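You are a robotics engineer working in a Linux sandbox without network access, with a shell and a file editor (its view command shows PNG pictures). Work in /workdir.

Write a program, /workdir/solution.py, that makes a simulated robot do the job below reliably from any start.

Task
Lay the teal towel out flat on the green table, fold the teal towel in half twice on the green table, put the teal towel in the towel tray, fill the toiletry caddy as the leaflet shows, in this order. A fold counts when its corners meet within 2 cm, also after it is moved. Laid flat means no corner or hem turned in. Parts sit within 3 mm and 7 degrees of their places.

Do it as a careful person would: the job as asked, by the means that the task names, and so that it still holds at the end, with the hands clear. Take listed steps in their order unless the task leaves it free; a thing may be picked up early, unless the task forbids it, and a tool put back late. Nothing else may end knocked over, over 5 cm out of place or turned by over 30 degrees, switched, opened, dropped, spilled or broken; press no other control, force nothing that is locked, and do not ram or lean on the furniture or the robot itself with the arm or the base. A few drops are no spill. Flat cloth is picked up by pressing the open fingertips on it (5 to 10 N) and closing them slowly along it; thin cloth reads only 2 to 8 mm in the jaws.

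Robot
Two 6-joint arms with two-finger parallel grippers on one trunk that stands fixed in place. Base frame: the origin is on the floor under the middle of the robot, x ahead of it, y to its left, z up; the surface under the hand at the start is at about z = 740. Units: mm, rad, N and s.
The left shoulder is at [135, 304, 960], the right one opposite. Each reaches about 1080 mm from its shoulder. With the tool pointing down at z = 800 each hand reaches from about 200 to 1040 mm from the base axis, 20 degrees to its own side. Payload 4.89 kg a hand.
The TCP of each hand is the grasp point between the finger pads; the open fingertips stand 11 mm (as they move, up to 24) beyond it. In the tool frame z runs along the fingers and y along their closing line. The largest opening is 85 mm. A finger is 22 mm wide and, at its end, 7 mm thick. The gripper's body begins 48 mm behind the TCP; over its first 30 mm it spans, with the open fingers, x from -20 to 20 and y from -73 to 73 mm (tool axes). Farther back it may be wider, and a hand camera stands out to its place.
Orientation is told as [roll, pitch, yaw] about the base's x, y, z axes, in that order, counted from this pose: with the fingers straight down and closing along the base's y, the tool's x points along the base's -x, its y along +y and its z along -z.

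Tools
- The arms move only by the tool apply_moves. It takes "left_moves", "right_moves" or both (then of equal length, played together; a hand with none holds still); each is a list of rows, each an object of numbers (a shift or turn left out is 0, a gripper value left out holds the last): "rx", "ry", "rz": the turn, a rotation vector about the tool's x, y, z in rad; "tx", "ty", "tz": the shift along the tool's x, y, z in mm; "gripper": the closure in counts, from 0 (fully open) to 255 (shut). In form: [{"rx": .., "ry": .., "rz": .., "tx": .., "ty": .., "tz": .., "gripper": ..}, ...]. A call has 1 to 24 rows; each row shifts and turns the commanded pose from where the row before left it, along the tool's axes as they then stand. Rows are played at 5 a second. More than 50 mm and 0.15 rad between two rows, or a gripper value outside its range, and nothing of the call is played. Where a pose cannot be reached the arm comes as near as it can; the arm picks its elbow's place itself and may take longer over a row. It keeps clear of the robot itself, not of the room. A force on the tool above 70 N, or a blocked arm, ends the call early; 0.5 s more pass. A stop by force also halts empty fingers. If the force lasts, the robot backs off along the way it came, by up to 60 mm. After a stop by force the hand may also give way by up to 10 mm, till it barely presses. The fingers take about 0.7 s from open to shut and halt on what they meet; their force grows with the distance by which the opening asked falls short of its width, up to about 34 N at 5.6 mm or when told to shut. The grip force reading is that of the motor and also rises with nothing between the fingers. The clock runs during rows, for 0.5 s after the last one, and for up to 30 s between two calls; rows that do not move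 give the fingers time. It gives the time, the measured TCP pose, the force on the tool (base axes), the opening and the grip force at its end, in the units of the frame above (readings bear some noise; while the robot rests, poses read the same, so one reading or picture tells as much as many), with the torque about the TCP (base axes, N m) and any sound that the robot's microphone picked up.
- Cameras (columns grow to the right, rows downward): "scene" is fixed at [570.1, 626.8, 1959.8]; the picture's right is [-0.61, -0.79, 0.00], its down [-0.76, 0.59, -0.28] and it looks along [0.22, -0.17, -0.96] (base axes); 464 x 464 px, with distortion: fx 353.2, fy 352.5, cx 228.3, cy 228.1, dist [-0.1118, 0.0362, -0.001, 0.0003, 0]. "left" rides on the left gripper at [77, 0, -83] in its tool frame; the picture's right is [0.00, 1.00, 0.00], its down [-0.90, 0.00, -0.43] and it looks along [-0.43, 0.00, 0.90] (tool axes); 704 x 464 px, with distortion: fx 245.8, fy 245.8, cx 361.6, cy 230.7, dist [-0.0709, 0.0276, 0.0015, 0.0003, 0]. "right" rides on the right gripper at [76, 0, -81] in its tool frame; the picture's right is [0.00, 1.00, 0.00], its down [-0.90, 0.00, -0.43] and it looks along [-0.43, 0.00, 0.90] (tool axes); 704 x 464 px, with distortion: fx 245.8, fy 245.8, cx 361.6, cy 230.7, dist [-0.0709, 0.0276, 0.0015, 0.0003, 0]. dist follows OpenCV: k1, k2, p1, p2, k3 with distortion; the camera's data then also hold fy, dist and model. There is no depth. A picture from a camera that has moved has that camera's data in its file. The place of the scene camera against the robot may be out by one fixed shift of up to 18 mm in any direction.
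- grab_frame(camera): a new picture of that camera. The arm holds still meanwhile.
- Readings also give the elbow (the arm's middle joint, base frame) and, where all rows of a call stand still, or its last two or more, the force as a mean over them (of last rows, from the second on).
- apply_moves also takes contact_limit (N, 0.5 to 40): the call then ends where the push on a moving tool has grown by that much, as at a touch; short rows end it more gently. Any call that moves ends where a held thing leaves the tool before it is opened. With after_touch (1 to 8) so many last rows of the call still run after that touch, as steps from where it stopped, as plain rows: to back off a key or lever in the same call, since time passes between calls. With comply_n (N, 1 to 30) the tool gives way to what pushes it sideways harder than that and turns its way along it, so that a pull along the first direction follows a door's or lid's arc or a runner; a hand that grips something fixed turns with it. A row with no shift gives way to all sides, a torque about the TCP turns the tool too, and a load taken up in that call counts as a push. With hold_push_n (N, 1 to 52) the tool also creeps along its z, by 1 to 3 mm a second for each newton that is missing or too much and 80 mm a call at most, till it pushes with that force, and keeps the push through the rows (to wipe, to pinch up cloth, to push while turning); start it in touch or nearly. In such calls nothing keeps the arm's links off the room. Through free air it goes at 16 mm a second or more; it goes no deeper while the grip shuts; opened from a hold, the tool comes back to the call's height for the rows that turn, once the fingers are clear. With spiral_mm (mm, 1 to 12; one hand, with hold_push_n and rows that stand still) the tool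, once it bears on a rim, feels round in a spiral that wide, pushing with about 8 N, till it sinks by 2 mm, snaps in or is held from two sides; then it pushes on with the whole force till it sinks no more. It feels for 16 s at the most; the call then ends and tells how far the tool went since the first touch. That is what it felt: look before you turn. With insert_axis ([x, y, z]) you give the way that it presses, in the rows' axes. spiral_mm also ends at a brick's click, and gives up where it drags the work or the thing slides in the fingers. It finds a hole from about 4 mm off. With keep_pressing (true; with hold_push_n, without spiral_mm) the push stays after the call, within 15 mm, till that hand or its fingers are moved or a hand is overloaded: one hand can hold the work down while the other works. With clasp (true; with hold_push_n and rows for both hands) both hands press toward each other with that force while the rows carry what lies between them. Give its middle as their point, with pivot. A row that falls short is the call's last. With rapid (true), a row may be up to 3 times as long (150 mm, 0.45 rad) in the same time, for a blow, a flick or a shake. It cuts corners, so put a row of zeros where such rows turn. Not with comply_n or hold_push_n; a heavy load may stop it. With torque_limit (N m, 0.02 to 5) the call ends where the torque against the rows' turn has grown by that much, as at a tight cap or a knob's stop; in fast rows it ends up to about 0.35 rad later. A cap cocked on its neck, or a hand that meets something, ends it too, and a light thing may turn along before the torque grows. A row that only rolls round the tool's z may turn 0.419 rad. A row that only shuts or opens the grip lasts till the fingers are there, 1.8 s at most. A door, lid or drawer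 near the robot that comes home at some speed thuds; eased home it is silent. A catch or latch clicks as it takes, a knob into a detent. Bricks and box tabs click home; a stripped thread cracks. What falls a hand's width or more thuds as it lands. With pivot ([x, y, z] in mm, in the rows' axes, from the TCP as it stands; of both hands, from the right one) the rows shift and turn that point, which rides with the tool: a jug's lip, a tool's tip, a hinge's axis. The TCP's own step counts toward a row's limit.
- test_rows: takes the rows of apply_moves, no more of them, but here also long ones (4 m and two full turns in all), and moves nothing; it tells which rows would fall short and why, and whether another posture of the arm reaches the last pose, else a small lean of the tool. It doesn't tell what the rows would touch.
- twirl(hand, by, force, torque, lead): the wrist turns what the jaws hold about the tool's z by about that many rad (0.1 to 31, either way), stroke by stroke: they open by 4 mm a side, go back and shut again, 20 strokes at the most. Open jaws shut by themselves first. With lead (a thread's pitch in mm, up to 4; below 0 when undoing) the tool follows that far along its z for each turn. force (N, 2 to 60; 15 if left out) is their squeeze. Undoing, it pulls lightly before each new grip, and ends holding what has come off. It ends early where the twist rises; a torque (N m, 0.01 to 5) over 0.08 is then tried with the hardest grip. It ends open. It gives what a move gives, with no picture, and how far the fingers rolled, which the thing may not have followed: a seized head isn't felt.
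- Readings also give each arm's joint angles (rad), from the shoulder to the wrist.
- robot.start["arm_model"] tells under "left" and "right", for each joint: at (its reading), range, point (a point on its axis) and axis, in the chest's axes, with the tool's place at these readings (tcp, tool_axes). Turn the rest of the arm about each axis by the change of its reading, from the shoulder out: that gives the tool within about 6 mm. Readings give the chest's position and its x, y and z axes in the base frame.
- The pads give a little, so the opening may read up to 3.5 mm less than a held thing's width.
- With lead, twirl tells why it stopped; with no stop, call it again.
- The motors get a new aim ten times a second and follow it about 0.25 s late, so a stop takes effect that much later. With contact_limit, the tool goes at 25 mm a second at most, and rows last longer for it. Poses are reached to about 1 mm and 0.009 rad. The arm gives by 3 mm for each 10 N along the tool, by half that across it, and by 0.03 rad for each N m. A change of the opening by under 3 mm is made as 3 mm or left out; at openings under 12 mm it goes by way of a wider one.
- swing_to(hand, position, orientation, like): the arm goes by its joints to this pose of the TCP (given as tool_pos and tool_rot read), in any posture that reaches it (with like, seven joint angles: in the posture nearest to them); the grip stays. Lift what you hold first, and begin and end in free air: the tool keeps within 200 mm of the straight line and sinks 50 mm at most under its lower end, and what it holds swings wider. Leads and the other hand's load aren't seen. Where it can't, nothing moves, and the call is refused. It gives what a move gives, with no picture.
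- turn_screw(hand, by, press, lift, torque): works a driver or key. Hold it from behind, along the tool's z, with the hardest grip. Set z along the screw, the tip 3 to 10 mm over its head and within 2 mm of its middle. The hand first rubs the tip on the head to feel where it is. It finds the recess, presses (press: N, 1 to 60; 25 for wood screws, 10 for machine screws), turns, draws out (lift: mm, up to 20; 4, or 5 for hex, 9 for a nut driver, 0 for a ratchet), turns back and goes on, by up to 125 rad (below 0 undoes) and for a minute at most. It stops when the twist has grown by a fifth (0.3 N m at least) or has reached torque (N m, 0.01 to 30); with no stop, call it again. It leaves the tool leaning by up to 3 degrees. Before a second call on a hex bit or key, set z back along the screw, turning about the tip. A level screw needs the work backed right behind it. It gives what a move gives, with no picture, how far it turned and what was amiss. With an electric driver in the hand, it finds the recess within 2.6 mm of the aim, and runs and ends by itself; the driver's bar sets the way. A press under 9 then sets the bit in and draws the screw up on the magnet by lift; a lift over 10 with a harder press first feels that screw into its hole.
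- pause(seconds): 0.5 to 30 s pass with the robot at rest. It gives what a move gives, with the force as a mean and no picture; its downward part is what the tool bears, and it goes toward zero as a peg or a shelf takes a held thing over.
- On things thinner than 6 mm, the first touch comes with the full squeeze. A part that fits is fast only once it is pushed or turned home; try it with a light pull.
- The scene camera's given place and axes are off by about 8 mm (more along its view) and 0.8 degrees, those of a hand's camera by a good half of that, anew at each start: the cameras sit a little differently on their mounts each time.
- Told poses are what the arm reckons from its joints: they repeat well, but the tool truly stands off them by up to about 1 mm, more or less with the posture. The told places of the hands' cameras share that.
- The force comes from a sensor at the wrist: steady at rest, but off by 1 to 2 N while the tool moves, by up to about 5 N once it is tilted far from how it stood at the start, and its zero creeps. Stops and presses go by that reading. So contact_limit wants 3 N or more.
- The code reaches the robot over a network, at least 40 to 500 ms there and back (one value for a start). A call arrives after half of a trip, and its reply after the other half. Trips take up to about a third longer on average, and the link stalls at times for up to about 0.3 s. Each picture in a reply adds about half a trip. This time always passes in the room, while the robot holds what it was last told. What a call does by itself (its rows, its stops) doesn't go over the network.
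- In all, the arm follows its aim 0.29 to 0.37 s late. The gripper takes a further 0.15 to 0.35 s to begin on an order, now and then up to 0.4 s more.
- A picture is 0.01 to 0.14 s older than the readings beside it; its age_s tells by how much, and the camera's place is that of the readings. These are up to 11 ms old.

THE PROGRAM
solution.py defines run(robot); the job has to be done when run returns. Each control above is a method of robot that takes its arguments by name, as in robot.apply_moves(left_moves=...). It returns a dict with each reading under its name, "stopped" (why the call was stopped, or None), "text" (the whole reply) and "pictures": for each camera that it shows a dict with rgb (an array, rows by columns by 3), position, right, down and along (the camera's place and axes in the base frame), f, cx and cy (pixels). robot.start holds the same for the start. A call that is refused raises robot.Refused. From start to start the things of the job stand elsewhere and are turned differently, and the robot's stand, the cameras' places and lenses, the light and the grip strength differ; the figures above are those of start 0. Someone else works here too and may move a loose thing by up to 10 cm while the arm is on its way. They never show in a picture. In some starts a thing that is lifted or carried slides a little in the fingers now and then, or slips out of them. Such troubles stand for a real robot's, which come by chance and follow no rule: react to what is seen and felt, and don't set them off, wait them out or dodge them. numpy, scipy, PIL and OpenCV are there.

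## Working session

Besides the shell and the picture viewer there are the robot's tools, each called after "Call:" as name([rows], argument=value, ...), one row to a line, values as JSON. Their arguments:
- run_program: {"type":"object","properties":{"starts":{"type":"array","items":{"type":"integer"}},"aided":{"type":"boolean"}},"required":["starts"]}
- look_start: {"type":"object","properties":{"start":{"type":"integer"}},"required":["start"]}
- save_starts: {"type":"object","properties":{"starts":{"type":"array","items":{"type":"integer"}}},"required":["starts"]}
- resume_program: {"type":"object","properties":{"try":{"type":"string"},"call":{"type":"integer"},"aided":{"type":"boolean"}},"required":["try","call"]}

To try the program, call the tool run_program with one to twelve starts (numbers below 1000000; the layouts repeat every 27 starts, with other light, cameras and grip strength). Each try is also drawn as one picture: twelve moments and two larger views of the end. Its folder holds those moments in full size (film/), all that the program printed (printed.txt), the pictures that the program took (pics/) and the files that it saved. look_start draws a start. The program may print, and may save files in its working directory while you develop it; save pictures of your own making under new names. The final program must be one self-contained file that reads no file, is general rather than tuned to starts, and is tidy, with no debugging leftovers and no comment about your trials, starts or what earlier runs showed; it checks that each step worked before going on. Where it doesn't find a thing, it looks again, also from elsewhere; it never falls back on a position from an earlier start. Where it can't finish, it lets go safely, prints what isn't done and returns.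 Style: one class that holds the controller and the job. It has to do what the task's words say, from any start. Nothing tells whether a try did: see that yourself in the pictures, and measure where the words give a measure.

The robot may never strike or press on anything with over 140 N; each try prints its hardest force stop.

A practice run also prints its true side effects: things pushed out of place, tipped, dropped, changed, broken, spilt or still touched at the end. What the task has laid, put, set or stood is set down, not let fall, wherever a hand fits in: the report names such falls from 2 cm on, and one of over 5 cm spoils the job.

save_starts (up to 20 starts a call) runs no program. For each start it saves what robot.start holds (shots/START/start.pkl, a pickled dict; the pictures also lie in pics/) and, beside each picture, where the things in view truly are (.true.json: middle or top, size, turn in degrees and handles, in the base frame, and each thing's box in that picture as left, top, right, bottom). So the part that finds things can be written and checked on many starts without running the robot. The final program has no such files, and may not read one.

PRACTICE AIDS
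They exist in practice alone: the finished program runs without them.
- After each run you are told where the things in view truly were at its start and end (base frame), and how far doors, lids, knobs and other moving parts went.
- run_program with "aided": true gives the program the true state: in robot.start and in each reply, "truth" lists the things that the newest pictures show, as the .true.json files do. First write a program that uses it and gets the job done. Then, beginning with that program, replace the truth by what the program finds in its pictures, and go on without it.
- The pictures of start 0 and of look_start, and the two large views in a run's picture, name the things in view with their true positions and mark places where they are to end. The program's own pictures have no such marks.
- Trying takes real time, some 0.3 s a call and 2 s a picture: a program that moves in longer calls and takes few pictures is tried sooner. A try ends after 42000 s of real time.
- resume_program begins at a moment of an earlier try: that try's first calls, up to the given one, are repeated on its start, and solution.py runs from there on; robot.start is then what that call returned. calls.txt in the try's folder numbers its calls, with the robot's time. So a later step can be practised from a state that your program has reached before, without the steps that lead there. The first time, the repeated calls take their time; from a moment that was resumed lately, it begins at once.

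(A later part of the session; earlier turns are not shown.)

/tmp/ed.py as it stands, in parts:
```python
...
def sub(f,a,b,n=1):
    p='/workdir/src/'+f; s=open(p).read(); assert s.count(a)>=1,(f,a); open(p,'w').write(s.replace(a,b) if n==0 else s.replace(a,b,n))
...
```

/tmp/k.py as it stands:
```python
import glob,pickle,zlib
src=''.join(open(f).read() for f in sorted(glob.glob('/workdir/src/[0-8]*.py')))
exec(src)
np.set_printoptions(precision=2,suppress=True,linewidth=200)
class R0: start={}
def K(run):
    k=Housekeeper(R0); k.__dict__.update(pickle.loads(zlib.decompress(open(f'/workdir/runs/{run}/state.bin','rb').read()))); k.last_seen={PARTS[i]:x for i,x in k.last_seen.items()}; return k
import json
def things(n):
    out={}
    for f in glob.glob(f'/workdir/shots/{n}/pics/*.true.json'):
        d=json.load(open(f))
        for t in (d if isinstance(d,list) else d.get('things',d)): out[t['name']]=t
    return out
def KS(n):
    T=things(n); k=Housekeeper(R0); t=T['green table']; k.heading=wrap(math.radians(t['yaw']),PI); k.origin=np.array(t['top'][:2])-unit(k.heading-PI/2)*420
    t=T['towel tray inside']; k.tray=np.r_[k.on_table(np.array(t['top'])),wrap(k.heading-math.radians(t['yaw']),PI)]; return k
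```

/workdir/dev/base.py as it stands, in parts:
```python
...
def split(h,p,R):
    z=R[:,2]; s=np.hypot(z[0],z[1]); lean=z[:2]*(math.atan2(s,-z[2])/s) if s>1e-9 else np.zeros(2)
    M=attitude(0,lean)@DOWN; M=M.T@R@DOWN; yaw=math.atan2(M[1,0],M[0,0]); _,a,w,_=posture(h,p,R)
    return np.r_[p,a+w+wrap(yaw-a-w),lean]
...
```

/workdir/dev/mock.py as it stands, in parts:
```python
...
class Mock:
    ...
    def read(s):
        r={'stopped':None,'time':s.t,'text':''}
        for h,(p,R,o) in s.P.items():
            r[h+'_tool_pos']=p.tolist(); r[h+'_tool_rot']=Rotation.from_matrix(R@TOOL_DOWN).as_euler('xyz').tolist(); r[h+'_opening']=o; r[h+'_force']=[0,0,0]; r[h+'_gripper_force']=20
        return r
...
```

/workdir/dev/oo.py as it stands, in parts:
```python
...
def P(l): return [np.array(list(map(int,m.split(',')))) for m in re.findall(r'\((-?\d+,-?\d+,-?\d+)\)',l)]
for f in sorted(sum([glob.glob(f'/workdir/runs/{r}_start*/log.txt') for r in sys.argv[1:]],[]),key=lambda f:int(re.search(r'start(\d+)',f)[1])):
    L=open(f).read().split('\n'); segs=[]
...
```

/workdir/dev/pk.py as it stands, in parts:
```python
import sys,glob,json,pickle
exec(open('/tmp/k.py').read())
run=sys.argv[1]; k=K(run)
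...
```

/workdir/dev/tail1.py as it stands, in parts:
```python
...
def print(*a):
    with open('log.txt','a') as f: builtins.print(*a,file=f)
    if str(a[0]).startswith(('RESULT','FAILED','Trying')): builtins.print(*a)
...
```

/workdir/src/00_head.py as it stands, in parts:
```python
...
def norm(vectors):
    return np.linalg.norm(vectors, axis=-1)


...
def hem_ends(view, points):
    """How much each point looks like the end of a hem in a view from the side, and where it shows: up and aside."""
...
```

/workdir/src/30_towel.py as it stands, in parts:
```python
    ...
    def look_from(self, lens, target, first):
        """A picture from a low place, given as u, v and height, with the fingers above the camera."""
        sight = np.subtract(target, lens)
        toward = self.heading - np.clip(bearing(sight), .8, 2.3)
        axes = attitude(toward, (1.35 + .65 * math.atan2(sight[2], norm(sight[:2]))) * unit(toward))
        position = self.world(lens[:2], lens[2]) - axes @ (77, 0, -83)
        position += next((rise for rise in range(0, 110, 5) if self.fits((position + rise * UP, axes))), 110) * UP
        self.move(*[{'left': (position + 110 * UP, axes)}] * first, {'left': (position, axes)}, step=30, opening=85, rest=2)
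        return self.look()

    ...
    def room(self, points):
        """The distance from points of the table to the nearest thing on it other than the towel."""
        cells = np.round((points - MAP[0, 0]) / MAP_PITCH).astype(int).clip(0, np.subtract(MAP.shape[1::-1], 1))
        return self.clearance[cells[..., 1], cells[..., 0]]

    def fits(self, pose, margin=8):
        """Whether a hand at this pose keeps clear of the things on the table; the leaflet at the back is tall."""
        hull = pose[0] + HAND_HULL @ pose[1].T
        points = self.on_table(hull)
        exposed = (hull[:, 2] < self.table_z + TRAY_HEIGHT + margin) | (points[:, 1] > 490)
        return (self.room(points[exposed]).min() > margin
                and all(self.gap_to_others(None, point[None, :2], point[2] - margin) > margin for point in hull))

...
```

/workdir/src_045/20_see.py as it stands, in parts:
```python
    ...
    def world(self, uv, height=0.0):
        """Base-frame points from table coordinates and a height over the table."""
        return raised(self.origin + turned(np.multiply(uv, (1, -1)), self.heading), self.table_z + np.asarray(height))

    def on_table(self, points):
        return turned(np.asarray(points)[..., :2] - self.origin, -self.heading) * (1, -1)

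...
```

```bash
cd /workdir; for f in f1 f1b f2 f3; do echo == $f; python3 dev/$f.py 048 2>&1 | cut -c1-200 | head -24; done
```

```text
== f1
048_0 l28 o5.3 pre -18  -9 lift  -7 end  -6   2  7 fin -12 -27 res  1  -2 || l 0 o5.3 pre  14 -14 lift  15 end  14  -1 -2 fin   6 -30 res -6  -4
048_0 l24 o3.9 pre -15  -8 lift  -6 end  -5   2 17 fin  -1 -25 res  7   3 || l 0 o5.3 pre  13 -12 lift  10 end  12   0 10 fin  10 -22 res -1   2
048_10 l 0 o3.2 pre -15  -9 lift  -7 end  -6  -1 -3 fin -14 -22 res -2   4 || l 0 o5.3 pre  16 -11 lift  14 end   9   2-12 fin   6 -18 res -6   4
048_11 l31 o7.6 pre -17  -9 lift  -8 end  -8   1 -6 fin -13 -27 res -4  -1 || l 0 o6.4 pre  16 -12 lift  16 end  15  -1 -4 fin   6 -28 res -7  -6
048_11 l28 o7.3 pre -17  -6 lift  -1 end   0   0 -1 fin  -7 -23 res  2   1 || l 0 o5.6 pre  15 -10 lift  12 end  14   1 -4 fin  10 -16 res -1   8
048_14 l31 o6.8 pre -17  -9 lift -10 end -11   2 -5 fin -15 -22 res -5   1 || l 0 o6.8 pre  17 -12 lift  16 end  14  -1 -4 fin   5 -30 res -8  -6
048_16 l 0 o6.9 pre -17 -10 lift -12 end -13   1 -2 fin  -3  -8 res  9  11 || l 0 o6.4 pre  13 -11 lift  15 end  14  -2 -5 fin  13 -24 res  4  -1
048_2 l 0 o4.3 pre -16 -11 lift -12 end -12   1  2 fin  -9 -27 res  4   0 || l 0 o4.3 pre  15 -13 lift  17 end  17  -1 -4 fin  12 -26 res  0  -1
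048_21 l 0 o7.3 pre -18 -10 lift -12 end -13   3  0 fin -15 -16 res -1  -4 || l 0 o2.3 pre  13  -8 lift  14 end  14   0 -3 fin   5 -20 res -9   3
048_21 l 0 o4.3 pre -17 -10 lift  -4 end -10   3 -4 fin  -9 -13 res  7   1 || l 0 o4.3 pre  16  -8 lift  13 end  12   1  7 fin  12 -11 res  1  10
048_22 l41 o5.3 pre -17  -8 lift   4 end   4  -1  0 fin -13 -21 res  0   8 || l 0 o1.9 pre  16 -11 lift  16 end  15  -1 -3 fin   5 -18 res -5   6
048_4 l31 o7.1 pre -19  -8 lift  -8 end  -7   2  6 fin  -6 -29 res  6  -4 || l 0 o6.5 pre  15 -12 lift  14 end  15  -1 -2 fin  11 -27 res  1  -2
048_5 l 0 o4.3 pre -16 -11 lift  -6 end  -7   1 18 fin  -7 -30 res  6 -13 || l 0 o6.5 pre  17 -12 lift  16 end  16   0 -3 fin  15 -29 res  4  -4
048_5 l 0 o3.1 pre -18  -9 lift -12 end -11   2  9 fin  -6 -18 res 11  -2 || l 0 o4.0 pre  15 -14 lift  16 end  17   0 -1 fin  15 -25 res  6   1
048_7 l33 o7.6 pre -20  -9 lift -11 end  -8   2  6 fin  -2 -20 res  8  -3 || l 0 o3.6 pre  19 -10 lift  12 end  13   0 12 fin  10 -21 res -5   4
048_9 l 4 o6.1 pre -15 -10 lift  -6 end  -6   0  3 fin  -3 -15 res  8   6 || l 0 o4.1 pre  16 -13 lift  16 end  16   0 -1 fin  14 -23 res  4   2
[ 15.7   5.6 -17.   -9.1  -7.4  -7.4   1.2   2.9  -8.4 -21.4   3.6   0.4   0.    4.9  15.4 -11.4  14.5  14.2  -0.2  -1.2   9.7 -23.   -1.8   1. ]
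[15.6  1.6  1.4  1.2  4.3  4.4  1.2  7.   4.6  6.   4.8  5.4  0.   1.5  1.6  1.7  1.9  2.   1.   5.8  3.6  5.3  4.7  4.6]
== f1b
048_0   spot 0.0 lead  4 seen-3.9 used-1.4 true 0.6 end 0.6 | err -3  0 z  4  3 mvR  0  0 mvL  0  0 | at   2 29 | lat -2.5 skew  2 v -3
048_0   spot 0.0 lead-15 seen-0.3 used 0.4 true 2.7 end 2.7 | err -1 -1 z  3  3 mvR  0  0 mvL  0  0 | at   5 27 | lat  3.0 skew  1 v  2
048_10  spot 0.0 lead-15 seen 5.2 used 3.2 true 4.8 end 4.8 | err -1 -4 z  3  5 mvR  0  0 mvL  0  0 | at  10 32 | lat -4.0 skew  0 v  4
048_11  spot 3.4 lead -3 seen 0.9 used 2.7 true 4.7 end 4.9 | err -1 -2 z  3  3 mvR -1 -1 mvL  0  0 | at  -3 39 | lat -5.5 skew  5 v -4
048_11  spot 3.4 lead-26 seen 8.8 used 6.7 true 6.8 end 7.6 | err  2 -2 z -2  3 mvR  2 -4 mvL  0  0 | at  -1 16 | lat  0.5 skew -7 v  4
048_14  spot 0.0 lead  0 seen-4.8 used-1.8 true 0.4 end 0.4 | err -4 -2 z  3  3 mvR  0  0 mvL  0  0 | at   1 33 | lat -6.5 skew  7 v -2
048_16  spot 0.0 lead  3 seen-4.9 used-1.9 true-0.6 end-0.4 | err -1 -2 z  3  3 mvR  0 -1 mvL  0  0 | at  -3 32 | lat  6.5 skew 12 v  5
048_2   spot 0.0 lead -7 seen-3.8 used-1.3 true 1.0 end 1.0 | err -2  0 z  6  3 mvR  0  0 mvL  0  0 | at   0 43 | lat  2.0 skew  1 v -0
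048_21  spot 0.0 lead-28 seen-1.3 used-0.1 true-0.4 end-0.4 | err -3 -2 z  3  3 mvR  0  0 mvL  0  0 | at -15 21 | lat -5.0 skew -7 v -0
048_21  spot 0.0 lead -5 seen-0.9 used 0.1 true 0.4 end 0.4 | err  0 -4 z  3  8 mvR  0  0 mvL  0  0 | at   2 28 | lat  4.0 skew -9 v  6
048_22  spot 0.0 lead-31 seen-1.3 used-0.1 true 2.5 end 2.9 | err -2 -0 z  3  3 mvR  0 -1 mvL -1  1 | at  -6 33 | lat -2.5 skew  2 v  7
048_4   spot 0.0 lead  5 seen-3.4 used-1.1 true 0.8 end 0.8 | err -0 -1 z  7  4 mvR  0  0 mvL  0  0 | at   4 34 | lat  3.5 skew -2 v -3
048_5   spot 0.0 lead  7 seen-5.2 used-2.0 true-1.6 end-1.6 | err -2  0 z  3  3 mvR  0  0 mvL  0  0 | at  -5 31 | lat  5.0 skew -9 v -8
048_5   spot 0.0 lead 16 seen-0.1 used 0.5 true 0.0 end 0.0 | err  1  1 z  5  3 mvR  0  0 mvL  0  0 | at   8 27 | lat  8.5 skew -3 v -0
048_7   spot 0.0 lead-11 seen 4.7 used 2.9 true 2.5 end 2.5 | err -5 -2 z  3  3 mvR  1  0 mvL  0  0 | at   4 30 | lat  1.5 skew -7 v  0
048_9   spot 0.0 lead 11 seen 6.7 used 3.9 true 3.7 end 3.7 | err -1 -0 z  3  3 mvR  0  0 mvL  0  0 | at  25 36 | lat  6.0 skew  4 v  4
[ 0.4 -5.9 -0.2  0.7  1.8  1.9 -1.4 -1.3  3.3  3.5  0.1 -0.4 -0.1  0.1  1.8 30.7  0.9 -0.6  0.7]
[ 1.1 13.6  4.3  2.4  2.2  2.4  1.8  1.3  1.8  1.3  0.6  1.   0.2  0.2  8.3  6.2  4.6  5.9  4.1]
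== f2
048_0   f1 held  1 -2 free -6 -5 | clamp -1 -4 free -5 -5 | R o11.3 l31 | drawn   9 -17 | 2-1   4 -18  3-4   5  -1  top-low   2 -12 | 3-L 20 -28 | max 23
048_0   f1 held  7  3 free  0  2 | clamp  8  0 free -1  1 | R o11.3 l28 | drawn   3 -13 | 2-1   2 -15  3-4   9  -6  top-low  -0  -8 | 3-L 22 -29 | max 20
048_10  f1 held -2  4 free -6  4 | clamp -2  2 free -6  3 | R o11.3 l22 | drawn  -8 -24 | 2-1 -12 -24  3-4  14   6  top-low -13 -14 | 3-L 23 -21 | max 39
048_11  f1 held -3 -1 free -7 -5 | clamp -2 -6 free -7 -6 | R o 7.6 l30 | drawn  -1 -22 | 2-1  -2 -22  3-4  11   3  top-low   0  -6 | 3-L 21 -21 | max 22
048_11  f1 held  2  1 free  0  8 | clamp  2  0 free -1  9 | R o 5.9 l30 | drawn  12 -12 | 2-1   8 -15  3-4  15  -2  top-low  10  -4 | 3-L 29 -27 | max 25
048_14  f1 held -5  1 free -9 -6 | clamp -5 -3 free -6 -8 | R o 6.5 l30 | drawn -14 -27 | 2-1 -14 -26  3-4   5   7  top-low -14 -14 | 3-L 19 -19 | max 38
048_16  f1 held  9 11 free  3 -1 | clamp  7  8 free  4 -1 | R o 9.2 l22 | drawn  -2  -6 | 2-1  -4  -7  3-4   3 -13  top-low  -2  -1 | 3-L 15 -30 | max 13
048_2   f1 held  4  0 free  0 -1 | clamp  4 -3 free  0 -3 | R o 9.2 l22 | drawn  -7 -14 | 2-1  -8 -14  3-4   1  -3  top-low  -6  -8 | 3-L 14 -28 | max 19
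048_21  f1 held -1 -4 free -9  4 | clamp -1 -6 free -8  3 | R o10.9 l22 | drawn -11 -18 | 2-1 -13 -17  3-4  -5  -1  top-low -15 -16 | 3-L  9 -29 | max 35
048_21  f1 held  7  1 free  2 10 | clamp  5 -1 free  1 11 | R o 9.9 l22 | drawn  13  -4 | 2-1  11  -7  3-4   2 -13  top-low   2  -2 | 3-L 13 -29 | max 14
048_22  f1 held  0  9 free -5  6 | clamp  0  5 free -5  7 | R o 6.7 l28 | drawn   9 -18 | 2-1   7 -18  3-4  15   0  top-low  -1 -10 | 3-L 22 -23 | max 21
048_4   f1 held  6 -4 free  1 -2 | clamp  5 -5 free  2 -3 | R o 5.1 l33 | drawn   3 -12 | 2-1   0 -12  3-4   3  -4  top-low  -4  -7 | 3-L 18 -28 | max 15
048_5   f1 held  7-14 free  4 -4 | clamp  7-15 free  3 -3 | R o 6.5 l22 | drawn -17 -19 | 2-1 -16 -18  3-4 -12   1  top-low -19 -12 | 3-L  6 -26 | max 39
048_5   f1 held 11 -2 free  6  1 | clamp 10 -3 free  5  0 | R o 7.9 l22 | drawn  -1  -3 | 2-1   0  -3  3-4  -3 -11  top-low  -2   0 | 3-L 13 -28 | max 11
048_7   f1 held  8 -3 free -5  3 | clamp  7 -6 free -6  3 | R o 5.3 l28 | drawn  -1 -19 | 2-1  -1 -19  3-4   5  -1  top-low  -4  -7 | 3-L 18 -24 | max 19
048_9   f1 held  8  7 free  3  2 | clamp  8  3 free  3  2 | R o 9.3 l22 | drawn  13   2 | 2-1  13  -1  3-4   3 -17  top-low   1  -2 | 3-L 13 -34 | max 17
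[  5.    0.5   0.    1.5   4.5  -3.   -1.    0.5   8.6  25.   -1.  -15.5  -0.5 -16.    4.   -1.5  -2.   -7.8  18.  -28.   20.6]
[4.7 5.7 4.7 4.6 4.4 5.2 4.3 5.2 2.1 4.  9.3 7.8 8.8 7.  7.1 6.7 7.4 4.8 5.6 3.8 9.1]
== f3
048_0   D138  -4  17  -2   2   2  -2  -8   4 | change   2  -2  -2  -3   2   3   4   1 | max 20 21 25 16 at [ -90. -124.]
048_16  D148   3   9  -1   2   1  -2  -2  11 | change  -3  -4  -2  -2   2   2   4   3 | max 13 12 12 15 at [ -94. -120.]
048_21  D148 -10  10   2   2  -2  -2  -4  10 | change  -0  -3  -2  -2   2   2   3   6 | max 14 15 16 17 at [ -96. -117.]
048_4   D148   1  14   1   2  -1  -2  -4   2 | change   1  -1  -2  -2   2   2   4   4 | max 15 18 18 14 at [ -97. -121.]
048_5   D148   2   5   2   2  -2  -2   1   9 | change  -3  -0  -3  -2   3   2   3   5 | max 11  9 13 15 at [ -99. -117.]
048_9   D148 -11   6   2   5  -2  -5  -5  12 | change  -4   1  -2  -3   2   3   4   6 | max 17 16 21 19 at [-100. -114.]
[-1.3 -1.4 -2.  -2.3  2.   2.3  3.8  4.2]
[2.3 1.6 0.4 0.6 0.4 0.6 0.5 1.5]
```

```bash
cd /workdir; python3 - <<'E'
exec(open('/tmp/ed.py').read())
sub('30_towel.py',"self.room(points[exposed]).min() > margin","self.room(points[exposed]).min(initial=999) > margin")
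E
for s in 0 2 4 5 7 9 10 11 14 16 21 22; do echo "== $s"; grep -E "^(RESULT|Trying|FAILED)" runs/048_start$s/log.txt | grep -v "top-bottom\|lifted" | cut -c1-90 | sed 's/RESULT //' | tr '\n' ';' | cut -c1-900; echo; done; python3 dev/oo.py 048 | cut -c1-200 | head -60
```

```text
== 0
flat t319;fold2 True box(154,210) t454 max 22 (4,-18,1) (6,-21,10) (1,-21,17);gap seen 9 true 22;flat t609;fold2 True box(155,212) t749 max 20 (2,-15,6) (5,-19,12) (-4,-13,22);gap seen 20 true 20;fold2T True box(156,209) t850 max 16 (-16,1,7) (-14,-6,12) (-10,1,22);

== 2
flat t411;fold2 True box(152,209) t537 max 20 (-8,-14,2) (-9,-18,10) (-10,-14,17);gap seen 21 true 20;FAILED time;

== 4
flat t199;Trying again: the towel slipped from the fingers.;flat t358;fold2 True box(152,209) t491 max 16 (1,-12,3) (-1,-16,13) (-4,-11,18);gap seen 15 true 16;fold2T True box(150,213) t589 max 13 (-11,8,2) (-10,6,13) (-4,4,19);

== 5
flat t239;fold2 False box(154,227) t369 max 38 (-16,-18,2) (-33,-20,6) (-21,-21,16);gap seen 28 true 38;flat t548;fold2 True box(150,207) t676 max 12 (-1,-4,6) (-4,-7,12) (-1,4,20);gap seen 18 true 17;fold2T True box(149,206) t773 max 15 (-4,-1,6) (-4,-4,13) (11,1,21);

== 7
flat t243;fold2 True box(152,211) t374 max 18 (-1,-18,2) (-2,-16,12) (-7,-16,20);gap seen 19 true 20;FAILED time;

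== 9
flat t217;fold2 True box(151,214) t359 max 17 (13,-1,5) (9,-11,10) (6,6,22);gap seen 17 true 18;fold2T True box(150,209) t470 max 19 (-5,-15,3) (-8,-16,9) (11,-13,21);

== 10
Trying again: the towel slipped from the fingers.;flat t419;fold2 False box(157,216) t558 max 39 (-11,-24,0) (-12,-23,6) (-26,-29,9);gap seen 34 true 39;FAILED time;

== 11
flat t253;fold2 True box(150,211) t403 max 22 (-2,-22,0) (4,-16,9) (-6,-19,16);gap seen 21 true 23;flat t653;fold2 False box(150,220) t796 max 25 (8,-15,2) (22,-12,8) (7,-10,20);gap seen 15 true 26;FAILED time;

== 14
Trying again: the towel slipped from the fingers.;flat t559;fold2 False box(157,220) t699 max 39 (14,25,0) (-5,2,5) (-11,-5,9);gap seen 39 true 39;FAILED time;

== 16
flat t213;fold2 True box(154,208) t353 max 13 (-4,-6,5) (-2,-11,11) (-5,2,23);gap seen 18 true 17;fold2T True box(147,209) t462 max 16 (-4,4,5) (-6,-1,11) (8,-6,22);

== 21
flat t230;fold2 False box(154,218) t386 max 34 (-13,-16,1) (-24,-24,6) (-19,-23,15);gap seen 12 true 34;flat t718;fold2 True box(153,215) t877 max 14 (11,-7,1) (8,-12,9) (6,1,22);gap seen 16 true 17;fold2T True box(148,211) t997 max 17 (-1,-11,3) (-1,-12,9) (13,-3,20);

== 22
flat t210;fold2 True box(153,213) t348 max 22 (8,-18,0) (11,-19,6) (-5,-19,20);gap seen 15 true 22;Trying again: the towel slipped from the fingers.;FAILED time;

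048_start0
 #42 op0.26  Pl4.8 e20 Rc22 o3.2 Lc(26,200,379,454) T484 flap[207, 354] Pl4.4 T243
 #83 op0.98  Pl4.8 e7 Rc12 o2.3 Lc(25,255,328,445) T493 flap[253, 377] Pl5.3 T275
 #124 op0.98  flat
 #144 op0.49  fold
 #182 op0.26  fold
 #248 op0.98  flat
 #268 op0.51  fold
 #306 op0.27  fold
 #361 op0.26  fold
048_start2
 #42 op0.26  Pl6.0 e110 e33 Rc46 o3.2 Lc(24,243,332,437) T458 flap[150, 348] Pl5.6 T194
 #94 op0.51  Pl4.3 e12 Rc35 o2.4 Lc(139,229,323,380) T416 flap[208, 357]
 #121 op0.72  Pl6.0 e11 Rc27 o2.8 Lc(45,221,342,426) T470 flap[212, 359] Pl4.1 T249
 #161 op0.96  flat
 #181 op0.52  fold
 #218 op0.26  fold
 #273 op0.66  Pl7.6 e17 Rc26 o3.2 Lc(12,185,380,437) T468 flap[187, 351] Pl6.0 T244
048_start4
 #42 op0.26  Pl6.8 e8 Rc16 o2.4 Lc(25,219,380,455) T498 flap[222, 365] Pl6.8 T254
 #83 op0.97  flat
 #103 op0.32  Pl8.5 e1 Rc20 o1.7 Lc(54,192,356,417) T475 flap[234, 374] Pl3.1 T263
 #144 op0.98  flat
 #164 op0.5  fold
 #202 op0.26  fold
 #257 op0.26  fold
048_start5
 #42 op0.26  Pl6.5 e21 Rc21 o2.9 Lc(27,209,379,454) T484 flap[212, 357] Pl2.9 T254
 #83 op0.98  Prl6.5/3.6
 #101 op1.0  flat
 #121 op0.52  fold
 #158 op0.27  fold
 #237 op0.98  flat
 #257 op0.51  fold
 #294 op0.27  fold
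 #348 op0.27  fold
048_start7
 #42 op0.26  Pl6.7 e7 Rc15 o2.0 Lc(26,213,381,450) T499 flap[229, 359] Pl3.6 T255
 #83 op0.96  Prl7.3/3.9
 #101 op1.0  flat
 #121 op0.51  fold
 #159 op0.26  fold
 #218 op0.33  Pl9.2 e135 Rc143 o4.5 Lc(26,32,210,258) T314 flap[183, 305]
 #244 op0.42  Pl8.4 e5 Rc18 o2.8 Lc(119,121,230,298) T347 flap[87, 240]
 #270 op0.36  Pl7.3 e10 Rc38 o1.7 Lc(24,223,378,461) T497 flap[215, 357] Pl5.3 T245
048_start9
 #42 op0.26  Pl6.1 e9 Rc21 o2.3 Lc(25,207,379,452) T498 flap[211, 364] Pl6.4 T249
 #83 op0.97  flat
 #103 op0.51  fold
 #140 op0.27  fold
 #195 op0.27  fold
048_start10
 #42 op0.26  Pl7.1 e4 Rc23 o2.8 Lc(25,214,377,450) T499 flap[247, 339] Pl3.9 T263 !the towel slipped from t
 #85 op0.96  Pl6.9 e3 Rc25 o2.1 Lc(25,247,324,434) T499 flap[214, 377]
 #116 op0.59  Pl4.8 e5 Rc23 o2.3 Lc(38,215,354,434) T499 flap[219, 367] Pl3.9 T266
 #156 op0.98  flat
 #176 op0.51  fold
 #213 op0.26  fold
 #282 op0.73  Pl6.0 e6 Rc18 o2.3 Lc(25,250,325,435) T479 flap[226, 382] Pl6.0 T259
048_start11
```

```bash
cd /workdir; cat > /tmp/ld.py <<'E'
import sys,glob,json,pickle,os
exec(open('/tmp/k.py').read())
np.set_printoptions(precision=1,suppress=True,linewidth=200)
def load(runs='048',kind='table'):
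    out=[]
    for d in sorted(sum((glob.glob(f'/workdir/runs/{r}_start*') for r in runs.split()),[]),key=lambda d:(d.split('/')[-1][:3],int(d.split('start')[-1]))):
        k=K(d.split('/')[-1])
        J={f:json.load(open(f)) for f in sorted(glob.glob(d+'/pics/*_left.json'))}
        for pf in sorted(glob.glob(d+'/peek_*.bin'),key=lambda f:int(f.split('_')[-1][:-4])):
            P=pickle.load(open(pf,'rb'))
            if P['kind']!=kind: continue
            views=[]
            for v in P['views']:
                f=min(J,key=lambda f:norm(np.subtract(J[f]['position'],v['told'])))
                if norm(np.subtract(J[f]['position'],v['told']))>.3: continue
                raw=cv2.imread(f[:-4]+'png')[...,::-1]
                rgb=cv2.GaussianBlur(raw.astype(np.float32),(0,0),.7)
                views.append(dict(v,file=f,rgb=raw,tint=np.log(rgb+6)@np.float32([[1,0,0],[-1,-1,1],[0,1,0]])-P['tint']))
            Q=P['Q']; Q=Q[Q[:,2].argsort()]
            out.append(dict(name=d.split('/')[-1].replace('start','')+'@'+pf.split('_')[-1][:-4],k=k,C=P['C'],Q=Q,views=views))
    return out
E
cat > /tmp/d1.py <<'E'
exec(open('/tmp/ld.py').read())
D=load()
for d in D:
    k,C,Q,views=d['k'],d['C'],d['Q'],d['views']
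    cells = np.mgrid[-40:14, -14:45, 1:34].reshape(3, -1).T + np.r_[C, 0]
    votes, shown = map(np.array, zip(*(hem_ends(view, k.world(cells[:, :2], cells[:, 2])) for view in views)))
    v0=votes.copy()
    found=[]
    for _ in range(6):
        s=votes.sum(0); best=s.argmax(); found.append(np.r_[cells[best]-np.r_[C,0],s[best]])
        votes[norm((shown - shown[:, best, None]) / (3, 2.2)) < 1] = 0
    print(d['name'],len(views),'C',C)
    print('   true ',' '.join('(%d,%d,%d)%.1f'%(*np.round(q-np.r_[C,0]),v0.sum(0)[norm(cells-q)<4].max(initial=0)) for q in Q))
    print('   found',' '.join('(%d,%d,%d)%.1f'%(*np.round(f[:3]),f[3]) for f in found))
E
python3 /tmp/d1.py
```

```text
048_0@204 10 C [41.2 27.3]
   true  (-6,22,3)4.1 (-2,5,4)9.9 (0,1,13)9.8 (-5,2,20)9.7
   found (-2,5,5)9.9 (0,2,14)9.8 (-5,3,20)9.7 (-6,4,17)4.8 (0,2,11)4.5 (-10,3,17)4.2
048_0@328 10 C [29.7 32.4]
   true  (-6,17,3)8.9 (-3,2,9)9.8 (-1,-2,15)9.8 (-10,5,25)9.3
   found (-1,-1,15)9.8 (-4,3,10)9.8 (-10,5,25)9.3 (-6,18,3)8.9 (-10,4,22)4.1 (-6,2,12)4.0
048_2@240 10 C [33.9 45.2]
   true  (7,14,6)8.7 (-1,0,8)8.9 (-2,-4,16)10.0 (-3,0,23)9.8
   found (-2,-3,16)10.0 (-2,1,23)9.8 (-2,1,9)8.9 (8,15,6)8.7 (-13,2,10)5.2 (-2,1,20)4.7
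048_4@224 10 C [36.8 30.4]
   true  (0,14,3)8.8 (1,2,6)9.7 (-2,-1,16)9.8 (-4,3,21)9.6
   found (-2,-1,16)9.8 (1,2,6)9.7 (-4,3,22)9.6 (0,14,3)8.8 (-4,3,19)5.9 (-9,3,10)5.9
048_5@180 10 C [ 5.8 48.1]
   true  (31,20,7)0.0 (15,2,9)6.3 (-2,0,13)9.3 (10,-1,23)8.8
   found (-2,0,13)9.3 (10,0,22)8.8 (13,2,9)6.3 (-11,4,9)4.4 (-2,2,17)3.5 (11,7,12)3.3
048_5@316 10 C [32.7 51.6]
   true  (5,6,6)9.8 (4,2,12)9.3 (1,-1,18)9.3 (3,10,26)8.7
   found (4,5,7)9.8 (0,-1,18)9.3 (3,2,12)9.3 (3,11,26)8.7 (2,2,15)4.7 (3,9,22)3.5
048_7@181 10 C [21.7 33.3]
   true  (3,18,3)6.2 (1,0,5)9.9 (0,2,15)9.8 (-4,3,23)9.7
   found (1,0,6)9.9 (0,2,15)9.8 (-5,3,23)9.7 (2,18,3)6.0 (-3,9,19)5.2 (5,40,13)4.1
048_9@162 10 C [25.5 41.2]
   true  (-10,8,3)9.0 (3,7,8)9.7 (-1,-3,13)9.3 (-5,13,25)8.9
   found (3,7,8)9.7 (-2,-2,13)9.3 (-11,7,3)9.0 (-5,13,24)8.9 (-20,2,17)4.5 (-11,7,6)4.1
048_10@235 10 C [12.3 32.8]
   true  (15,22,3)3.5 (4,-2,3)9.8 (3,-1,9)9.7 (-11,-7,12)8.5
   found (4,-2,4)9.8 (3,-1,9)9.7 (-11,-6,12)8.5 (4,25,5)4.6 (3,-2,12)4.1 (9,18,15)3.6
048_11@173 10 C [21.9 21.7]
   true  (-4,23,3)5.6 (-7,1,3)9.6 (0,8,12)9.5 (-11,4,19)9.2
   found (-7,1,4)9.6 (-1,8,13)9.5 (-12,4,19)9.2 (-4,22,5)5.6 (-6,12,10)4.5 (3,-3,10)3.7
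048_11@319 10 C [35.2 23.1]
   true  (-23,13,3)4.3 (-15,-2,5)8.9 (-1,1,11)9.4 (-16,3,23)9.5
   found (-17,3,23)9.5 (-2,1,11)9.4 (-15,-2,6)8.9 (-15,3,16)5.3 (-14,4,7)4.4 (-23,4,19)4.0
048_14@280 10 C [27.7 21.9]
   true  (-12,7,6)8.4 (3,32,6)8.2 (-17,9,11)8.8 (-22,2,15)7.4
   found (-17,8,11)8.8 (-12,6,6)8.4 (2,32,6)7.7 (-23,2,15)7.4 (-17,7,8)6.3 (-9,32,4)4.9
048_16@162 10 C [43.2 43.4]
   true  (1,10,4)9.8 (-2,4,9)9.6 (-1,0,15)9.5 (-4,12,27)9.5
   found (1,10,5)9.8 (-2,4,10)9.6 (-3,13,27)9.5 (-1,-1,15)9.5 (-4,13,24)5.8 (1,25,23)5.2
048_21@164 10 C [25.8 41.1]
   true  (22,24,3)0.0 (9,8,4)7.8 (-2,0,9)8.3 (3,1,18)8.6
   found (4,1,18)8.6 (-1,0,10)8.3 (9,7,5)7.8 (8,7,8)4.3 (7,28,3)4.1 (13,23,7)3.6
048_21@336 10 C [41.4 39.9]
   true  (-10,13,3)7.6 (1,6,4)9.5 (-3,1,12)8.4 (-5,14,25)8.9
   found (1,6,5)9.5 (-4,14,24)8.9 (-3,1,12)8.4 (-10,12,3)6.9 (-2,5,9)4.7 (-9,1,13)4.4
048_22@165 10 C [59.1 42.4]
   true  (-11,16,3)3.3 (-3,-1,3)9.4 (0,-3,9)8.4 (-16,-3,23)9.4
   found (-16,-2,22)9.4 (-4,-1,3)9.4 (0,-3,9)8.4 (-3,-1,6)7.5 (-14,-1,13)4.4 (-14,7,17)3.4
```

```bash
cd /workdir; grep -n -A22 "def fold_across" src_027/30_towel.py | cut -c1-170; grep -n -A14 "def lower_edge" src_027/30_towel.py | cut -c1-170; cat dev/f1b.py; grep -l "look(hand)" dev/*.py | head
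```

```text
333:    def fold_across(self, end):
334-        """First fold: take the near corners, draw the towel over the table's edge and bring them back onto its far end."""
335-        spot = self.fold_spot()
336-        width = self.take_end(*end)
337-        held = self.drape(spot, width)
338-        self.carry(held(285, 200), held(250, 175), held(215, 165), step=25, rest=2)
339-        return self.fold_over(placed(spot, (TOWEL_WIDTH, 0)), 13, width, 1, 196, 169, 24)
340-
341-    def fold_along(self, shape):
342-        """Second fold: take the side edge, turn the towel in the air, draw it over the table's edge and fold it."""
343-        a, b, _, _ = (corner.point for corner in self.rectangle(shape))
344-        slant = bearing(b - a) - PI / 2
345-        left, right = a + turned((12, 17), slant), a + turned((12, 172), slant)
346-        width = norm(left - right) - 2
347-        u = self.choose_spot((210, 170), 30, 31, lambda at: (
348-            -self.strain('right', at(33, -65), 1030) / 3 - np.abs(at(0, 0)[:, 0] + 140) / 50), [0])[0] + 33
349-        self.pinch({'right': outward('right', self.world(right, 6), .22, PI / 2 - .1),
350-                    'left': aim('left', self.world(left, 6), self.heading + 1.5 * PI, self.heading, .22)}, 40, a, 2)
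351-        if min(map(self.opening, HANDS)) < 6:
352-            raise RuntimeError('the fingers caught only one layer')
353-
354-        def held(at, height, back=0.0):
355-            return self.square(at, at + width * unit(-back), height, back, .3)
import re,sys,glob,numpy as np
np.set_printoptions(precision=1,suppress=True,linewidth=200)
def pts(s): return [np.array(list(map(float,m.split(',')))) for m in re.findall(r'\((-?\d+,-?\d+,-?\d+)\)',s)]
rows=[]
for r in sys.argv[1:]:
  for d in sorted(glob.glob(f'/workdir/runs/{r}_*')):
    L=open(d+'/log.txt').read().split('\n')
    for i,l in enumerate(L):
        if 'foldspot' not in l: continue
        blk=L[i:i+26]; g=lambda k:[x for x in blk if k in x]
        if not g('RESULT fold1') or g('Trying') and blk.index(g('Trying')[0])<blk.index(g('RESULT fold1')[0]): continue
        blk=blk[:blk.index(g('RESULT fold1')[0])+1]
        f=lambda x:np.array(list(map(float,x.split('[')[1].split(']')[0].split())))
        sp=f(l); lo=f(g(' lower ')[-1]); q=np.array(pts(g('NEAR')[-1])); b=sorted(np.argsort(q[:,2])[:2],key=lambda j:q[j,0])
        fin=np.array(pts(g('letgo')[0])); res=np.array(eval(g('RESULT fold1')[0].split('top-bottom')[1]))
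        ang=lambda q:np.degrees(np.arctan2(*(q[b[1]]-q[b[0]])[1::-1]))
        lead=re.findall(r"'lead': (-?[\d.]+)",g('drape')[0])[0]
        row=[sp[2],float(lead),2*lo[2]-sp[2]-1.15,lo[2],ang(q),ang(fin),*(lo[:2]-q[b[1],:2]),*q[b,2],*(fin-q)[b[0],:2],*(fin-q)[b[1],:2],q[b[1],0]-sp[0]-295,q[b[1],1],res[:,0].mean(),res[0,1]-res[1,1],res[:,1].mean()]
        rows.append(row); print('%-7s'%d.split('/')[-1].replace('start',''),'spot%4.1f lead%3.0f seen%4.1f used%4.1f true%4.1f end%4.1f | err%3.0f%3.0f z%3.0f%3.0f mvR%3.0f%3.0f mvL%3.0f%3.0f | at%4.0f%3.0f | lat%5.1f skew%3.0f v%3.0f'%tuple(row))
A=np.array(rows); print(A.mean(0)); print(A.std(0))
```

```bash
cd /workdir; grep -n -A16 "foldspot" runs/048_start14/log.txt | cut -c1-200 | head -40; sed -n 1,3p runs/048_start14/calls.txt | cut -c1-200; ls runs/048_start14/pics | wc -l; ls runs/048_start14/pics | tail -60 | tr '\n' ' '
```

```text
83:#200 t559   foldspot [-206.   14.    0.]
84-#202 t563 NEAR (86,47) (-201,466,8) (-211,50,3) (87,47,3) (92,461,13) open 1.0 top 13
85-      found [88.4 47.9] f5
86-#206 t579 pinch r(-194,59,7) o6.8 l(70,59,4) o6.8 | x-19 l0.31 x0 l0.00
87-#207 t582  carry r(-195,69,276) l(70,68,276) | (-199,268,8) (-205,72,270) (86,66,274) (92,263,14) open 0.51 top 287
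88-#208 t585  carry r(-197,-86,425) l(73,-85,427) | (-202,-49,37) (-203,-83,416) (90,-89,424) (87,-28,45) open 0.12 top 437
89-#209 t590  carry r(-194,216,105) l(74,216,104) | (-207,0,-127) (-204,217,101) (90,214,101) (86,9,-124) open 0.58 top 115
90-#210 t590   drape {'lead': 0.0, 'width': 269.1}
91-#211 t593  carry r(-196,229,164) l(73,229,165) | (-206,31,3) (-207,230,160) (90,228,162) (90,33,3) open 0.59 top 176
92-#212 t593 NEAR (89,14) (-206,31,3) (-207,230,161) (90,228,162) (90,33,3) open 0.59 top 176
93-      found [86.1 31.4] f4
94-#212 t593   lower [86.1 31.4 -1.8]
95-#213 t598  carry r(-196,54,25) l(76,57,24) | (-206,31,3) (-207,56,20) (90,56,20) (90,33,3) open 0.52 top 34
96-#215 t602  letgo (-206,31,3) (-211,32,9) (81,27,7) (90,33,3) open 0.52 top 20
97-#220 t611 SEE (-206,31,3) (-211,32,9) (81,27,7) (90,33,3) open 0.52 top 20
98-      area 0.515 box (210,306) room 10 (-218,32)f8 (-218,235)f7 (88,236)f3 (90,27)f11
99-#220 t611 fold1 True box(210,306) t611 (-206,31,3) (-211,32,9) (81,27,7) (90,33,3) open 0.52 top 20
1 1.6 s apply_moves
2 4.8 s apply_moves
3 5.0 s grab_frame
146
213_left.json 213_left.png 219_left.json 219_left.png 221_left.json 221_left.png 223_left.json 223_left.png 232_left.json 232_left.png 239_left.json 239_left.png 241_left.json 241_left.png 243_left.json 243_left.png 252_left.json 252_left.png 254_left.json 254_left.png 260_left.json 260_left.png 262_left.json 262_left.png 271_left.json 271_left.png 273_left.json 273_left.png 290_left.json 290_left.png 292_left.json 292_left.png 301_left.json 301_left.png 303_left.json 303_left.png 306_left.json 306_left.png 308_left.json 308_left.png 310_left.json 310_left.png 312_left.json 312_left.png 314_left.json 314_left.png 316_left.json 316_left.png 319_left.json 319_left.png 321_left.json 321_left.png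 323_left.json 323_left.png 325_left.json 325_left.png 336_right.json 336_right.png 338_right.json 338_right.png 
```

```bash
cd /workdir; python3 - <<'E'
exec(open('/tmp/k.py').read())
ims=[]
for run,tip in (('048_start14',(73,229)),('048_start9',None),('048_start16',None),('048_start7',None)):
    k=K(run)
    for f in sorted(glob.glob(f'runs/{run}/pics/*_left.json')):
        j=json.load(open(f)); p=np.array(j['position']); uv=k.on_table(p)
        if 255<p[2]-740<290 and abs(uv[1]-230)<45 and abs(j['along'][2]+.9)<.03: print(run,f,uv,p[2]-740); im=cv2.imread(f[:-4]+'png')
    ims.append(im)
cv2.imwrite('/tmp/a.png',np.vstack([np.hstack(ims[:2]),np.hstack(ims[2:])]))
E
```

```text
048_start14 runs/048_start14/pics/254_left.json [147.89 229.21] 270.4
048_start9 runs/048_start9/pics/122_left.json [155.2  229.82] 271.20000000000005
048_start16 runs/048_start16/pics/123_left.json [198.82 220.23] 276.29999999999995
048_start7 runs/048_start7/pics/142_left.json [151.59 229.39] 271.1
```

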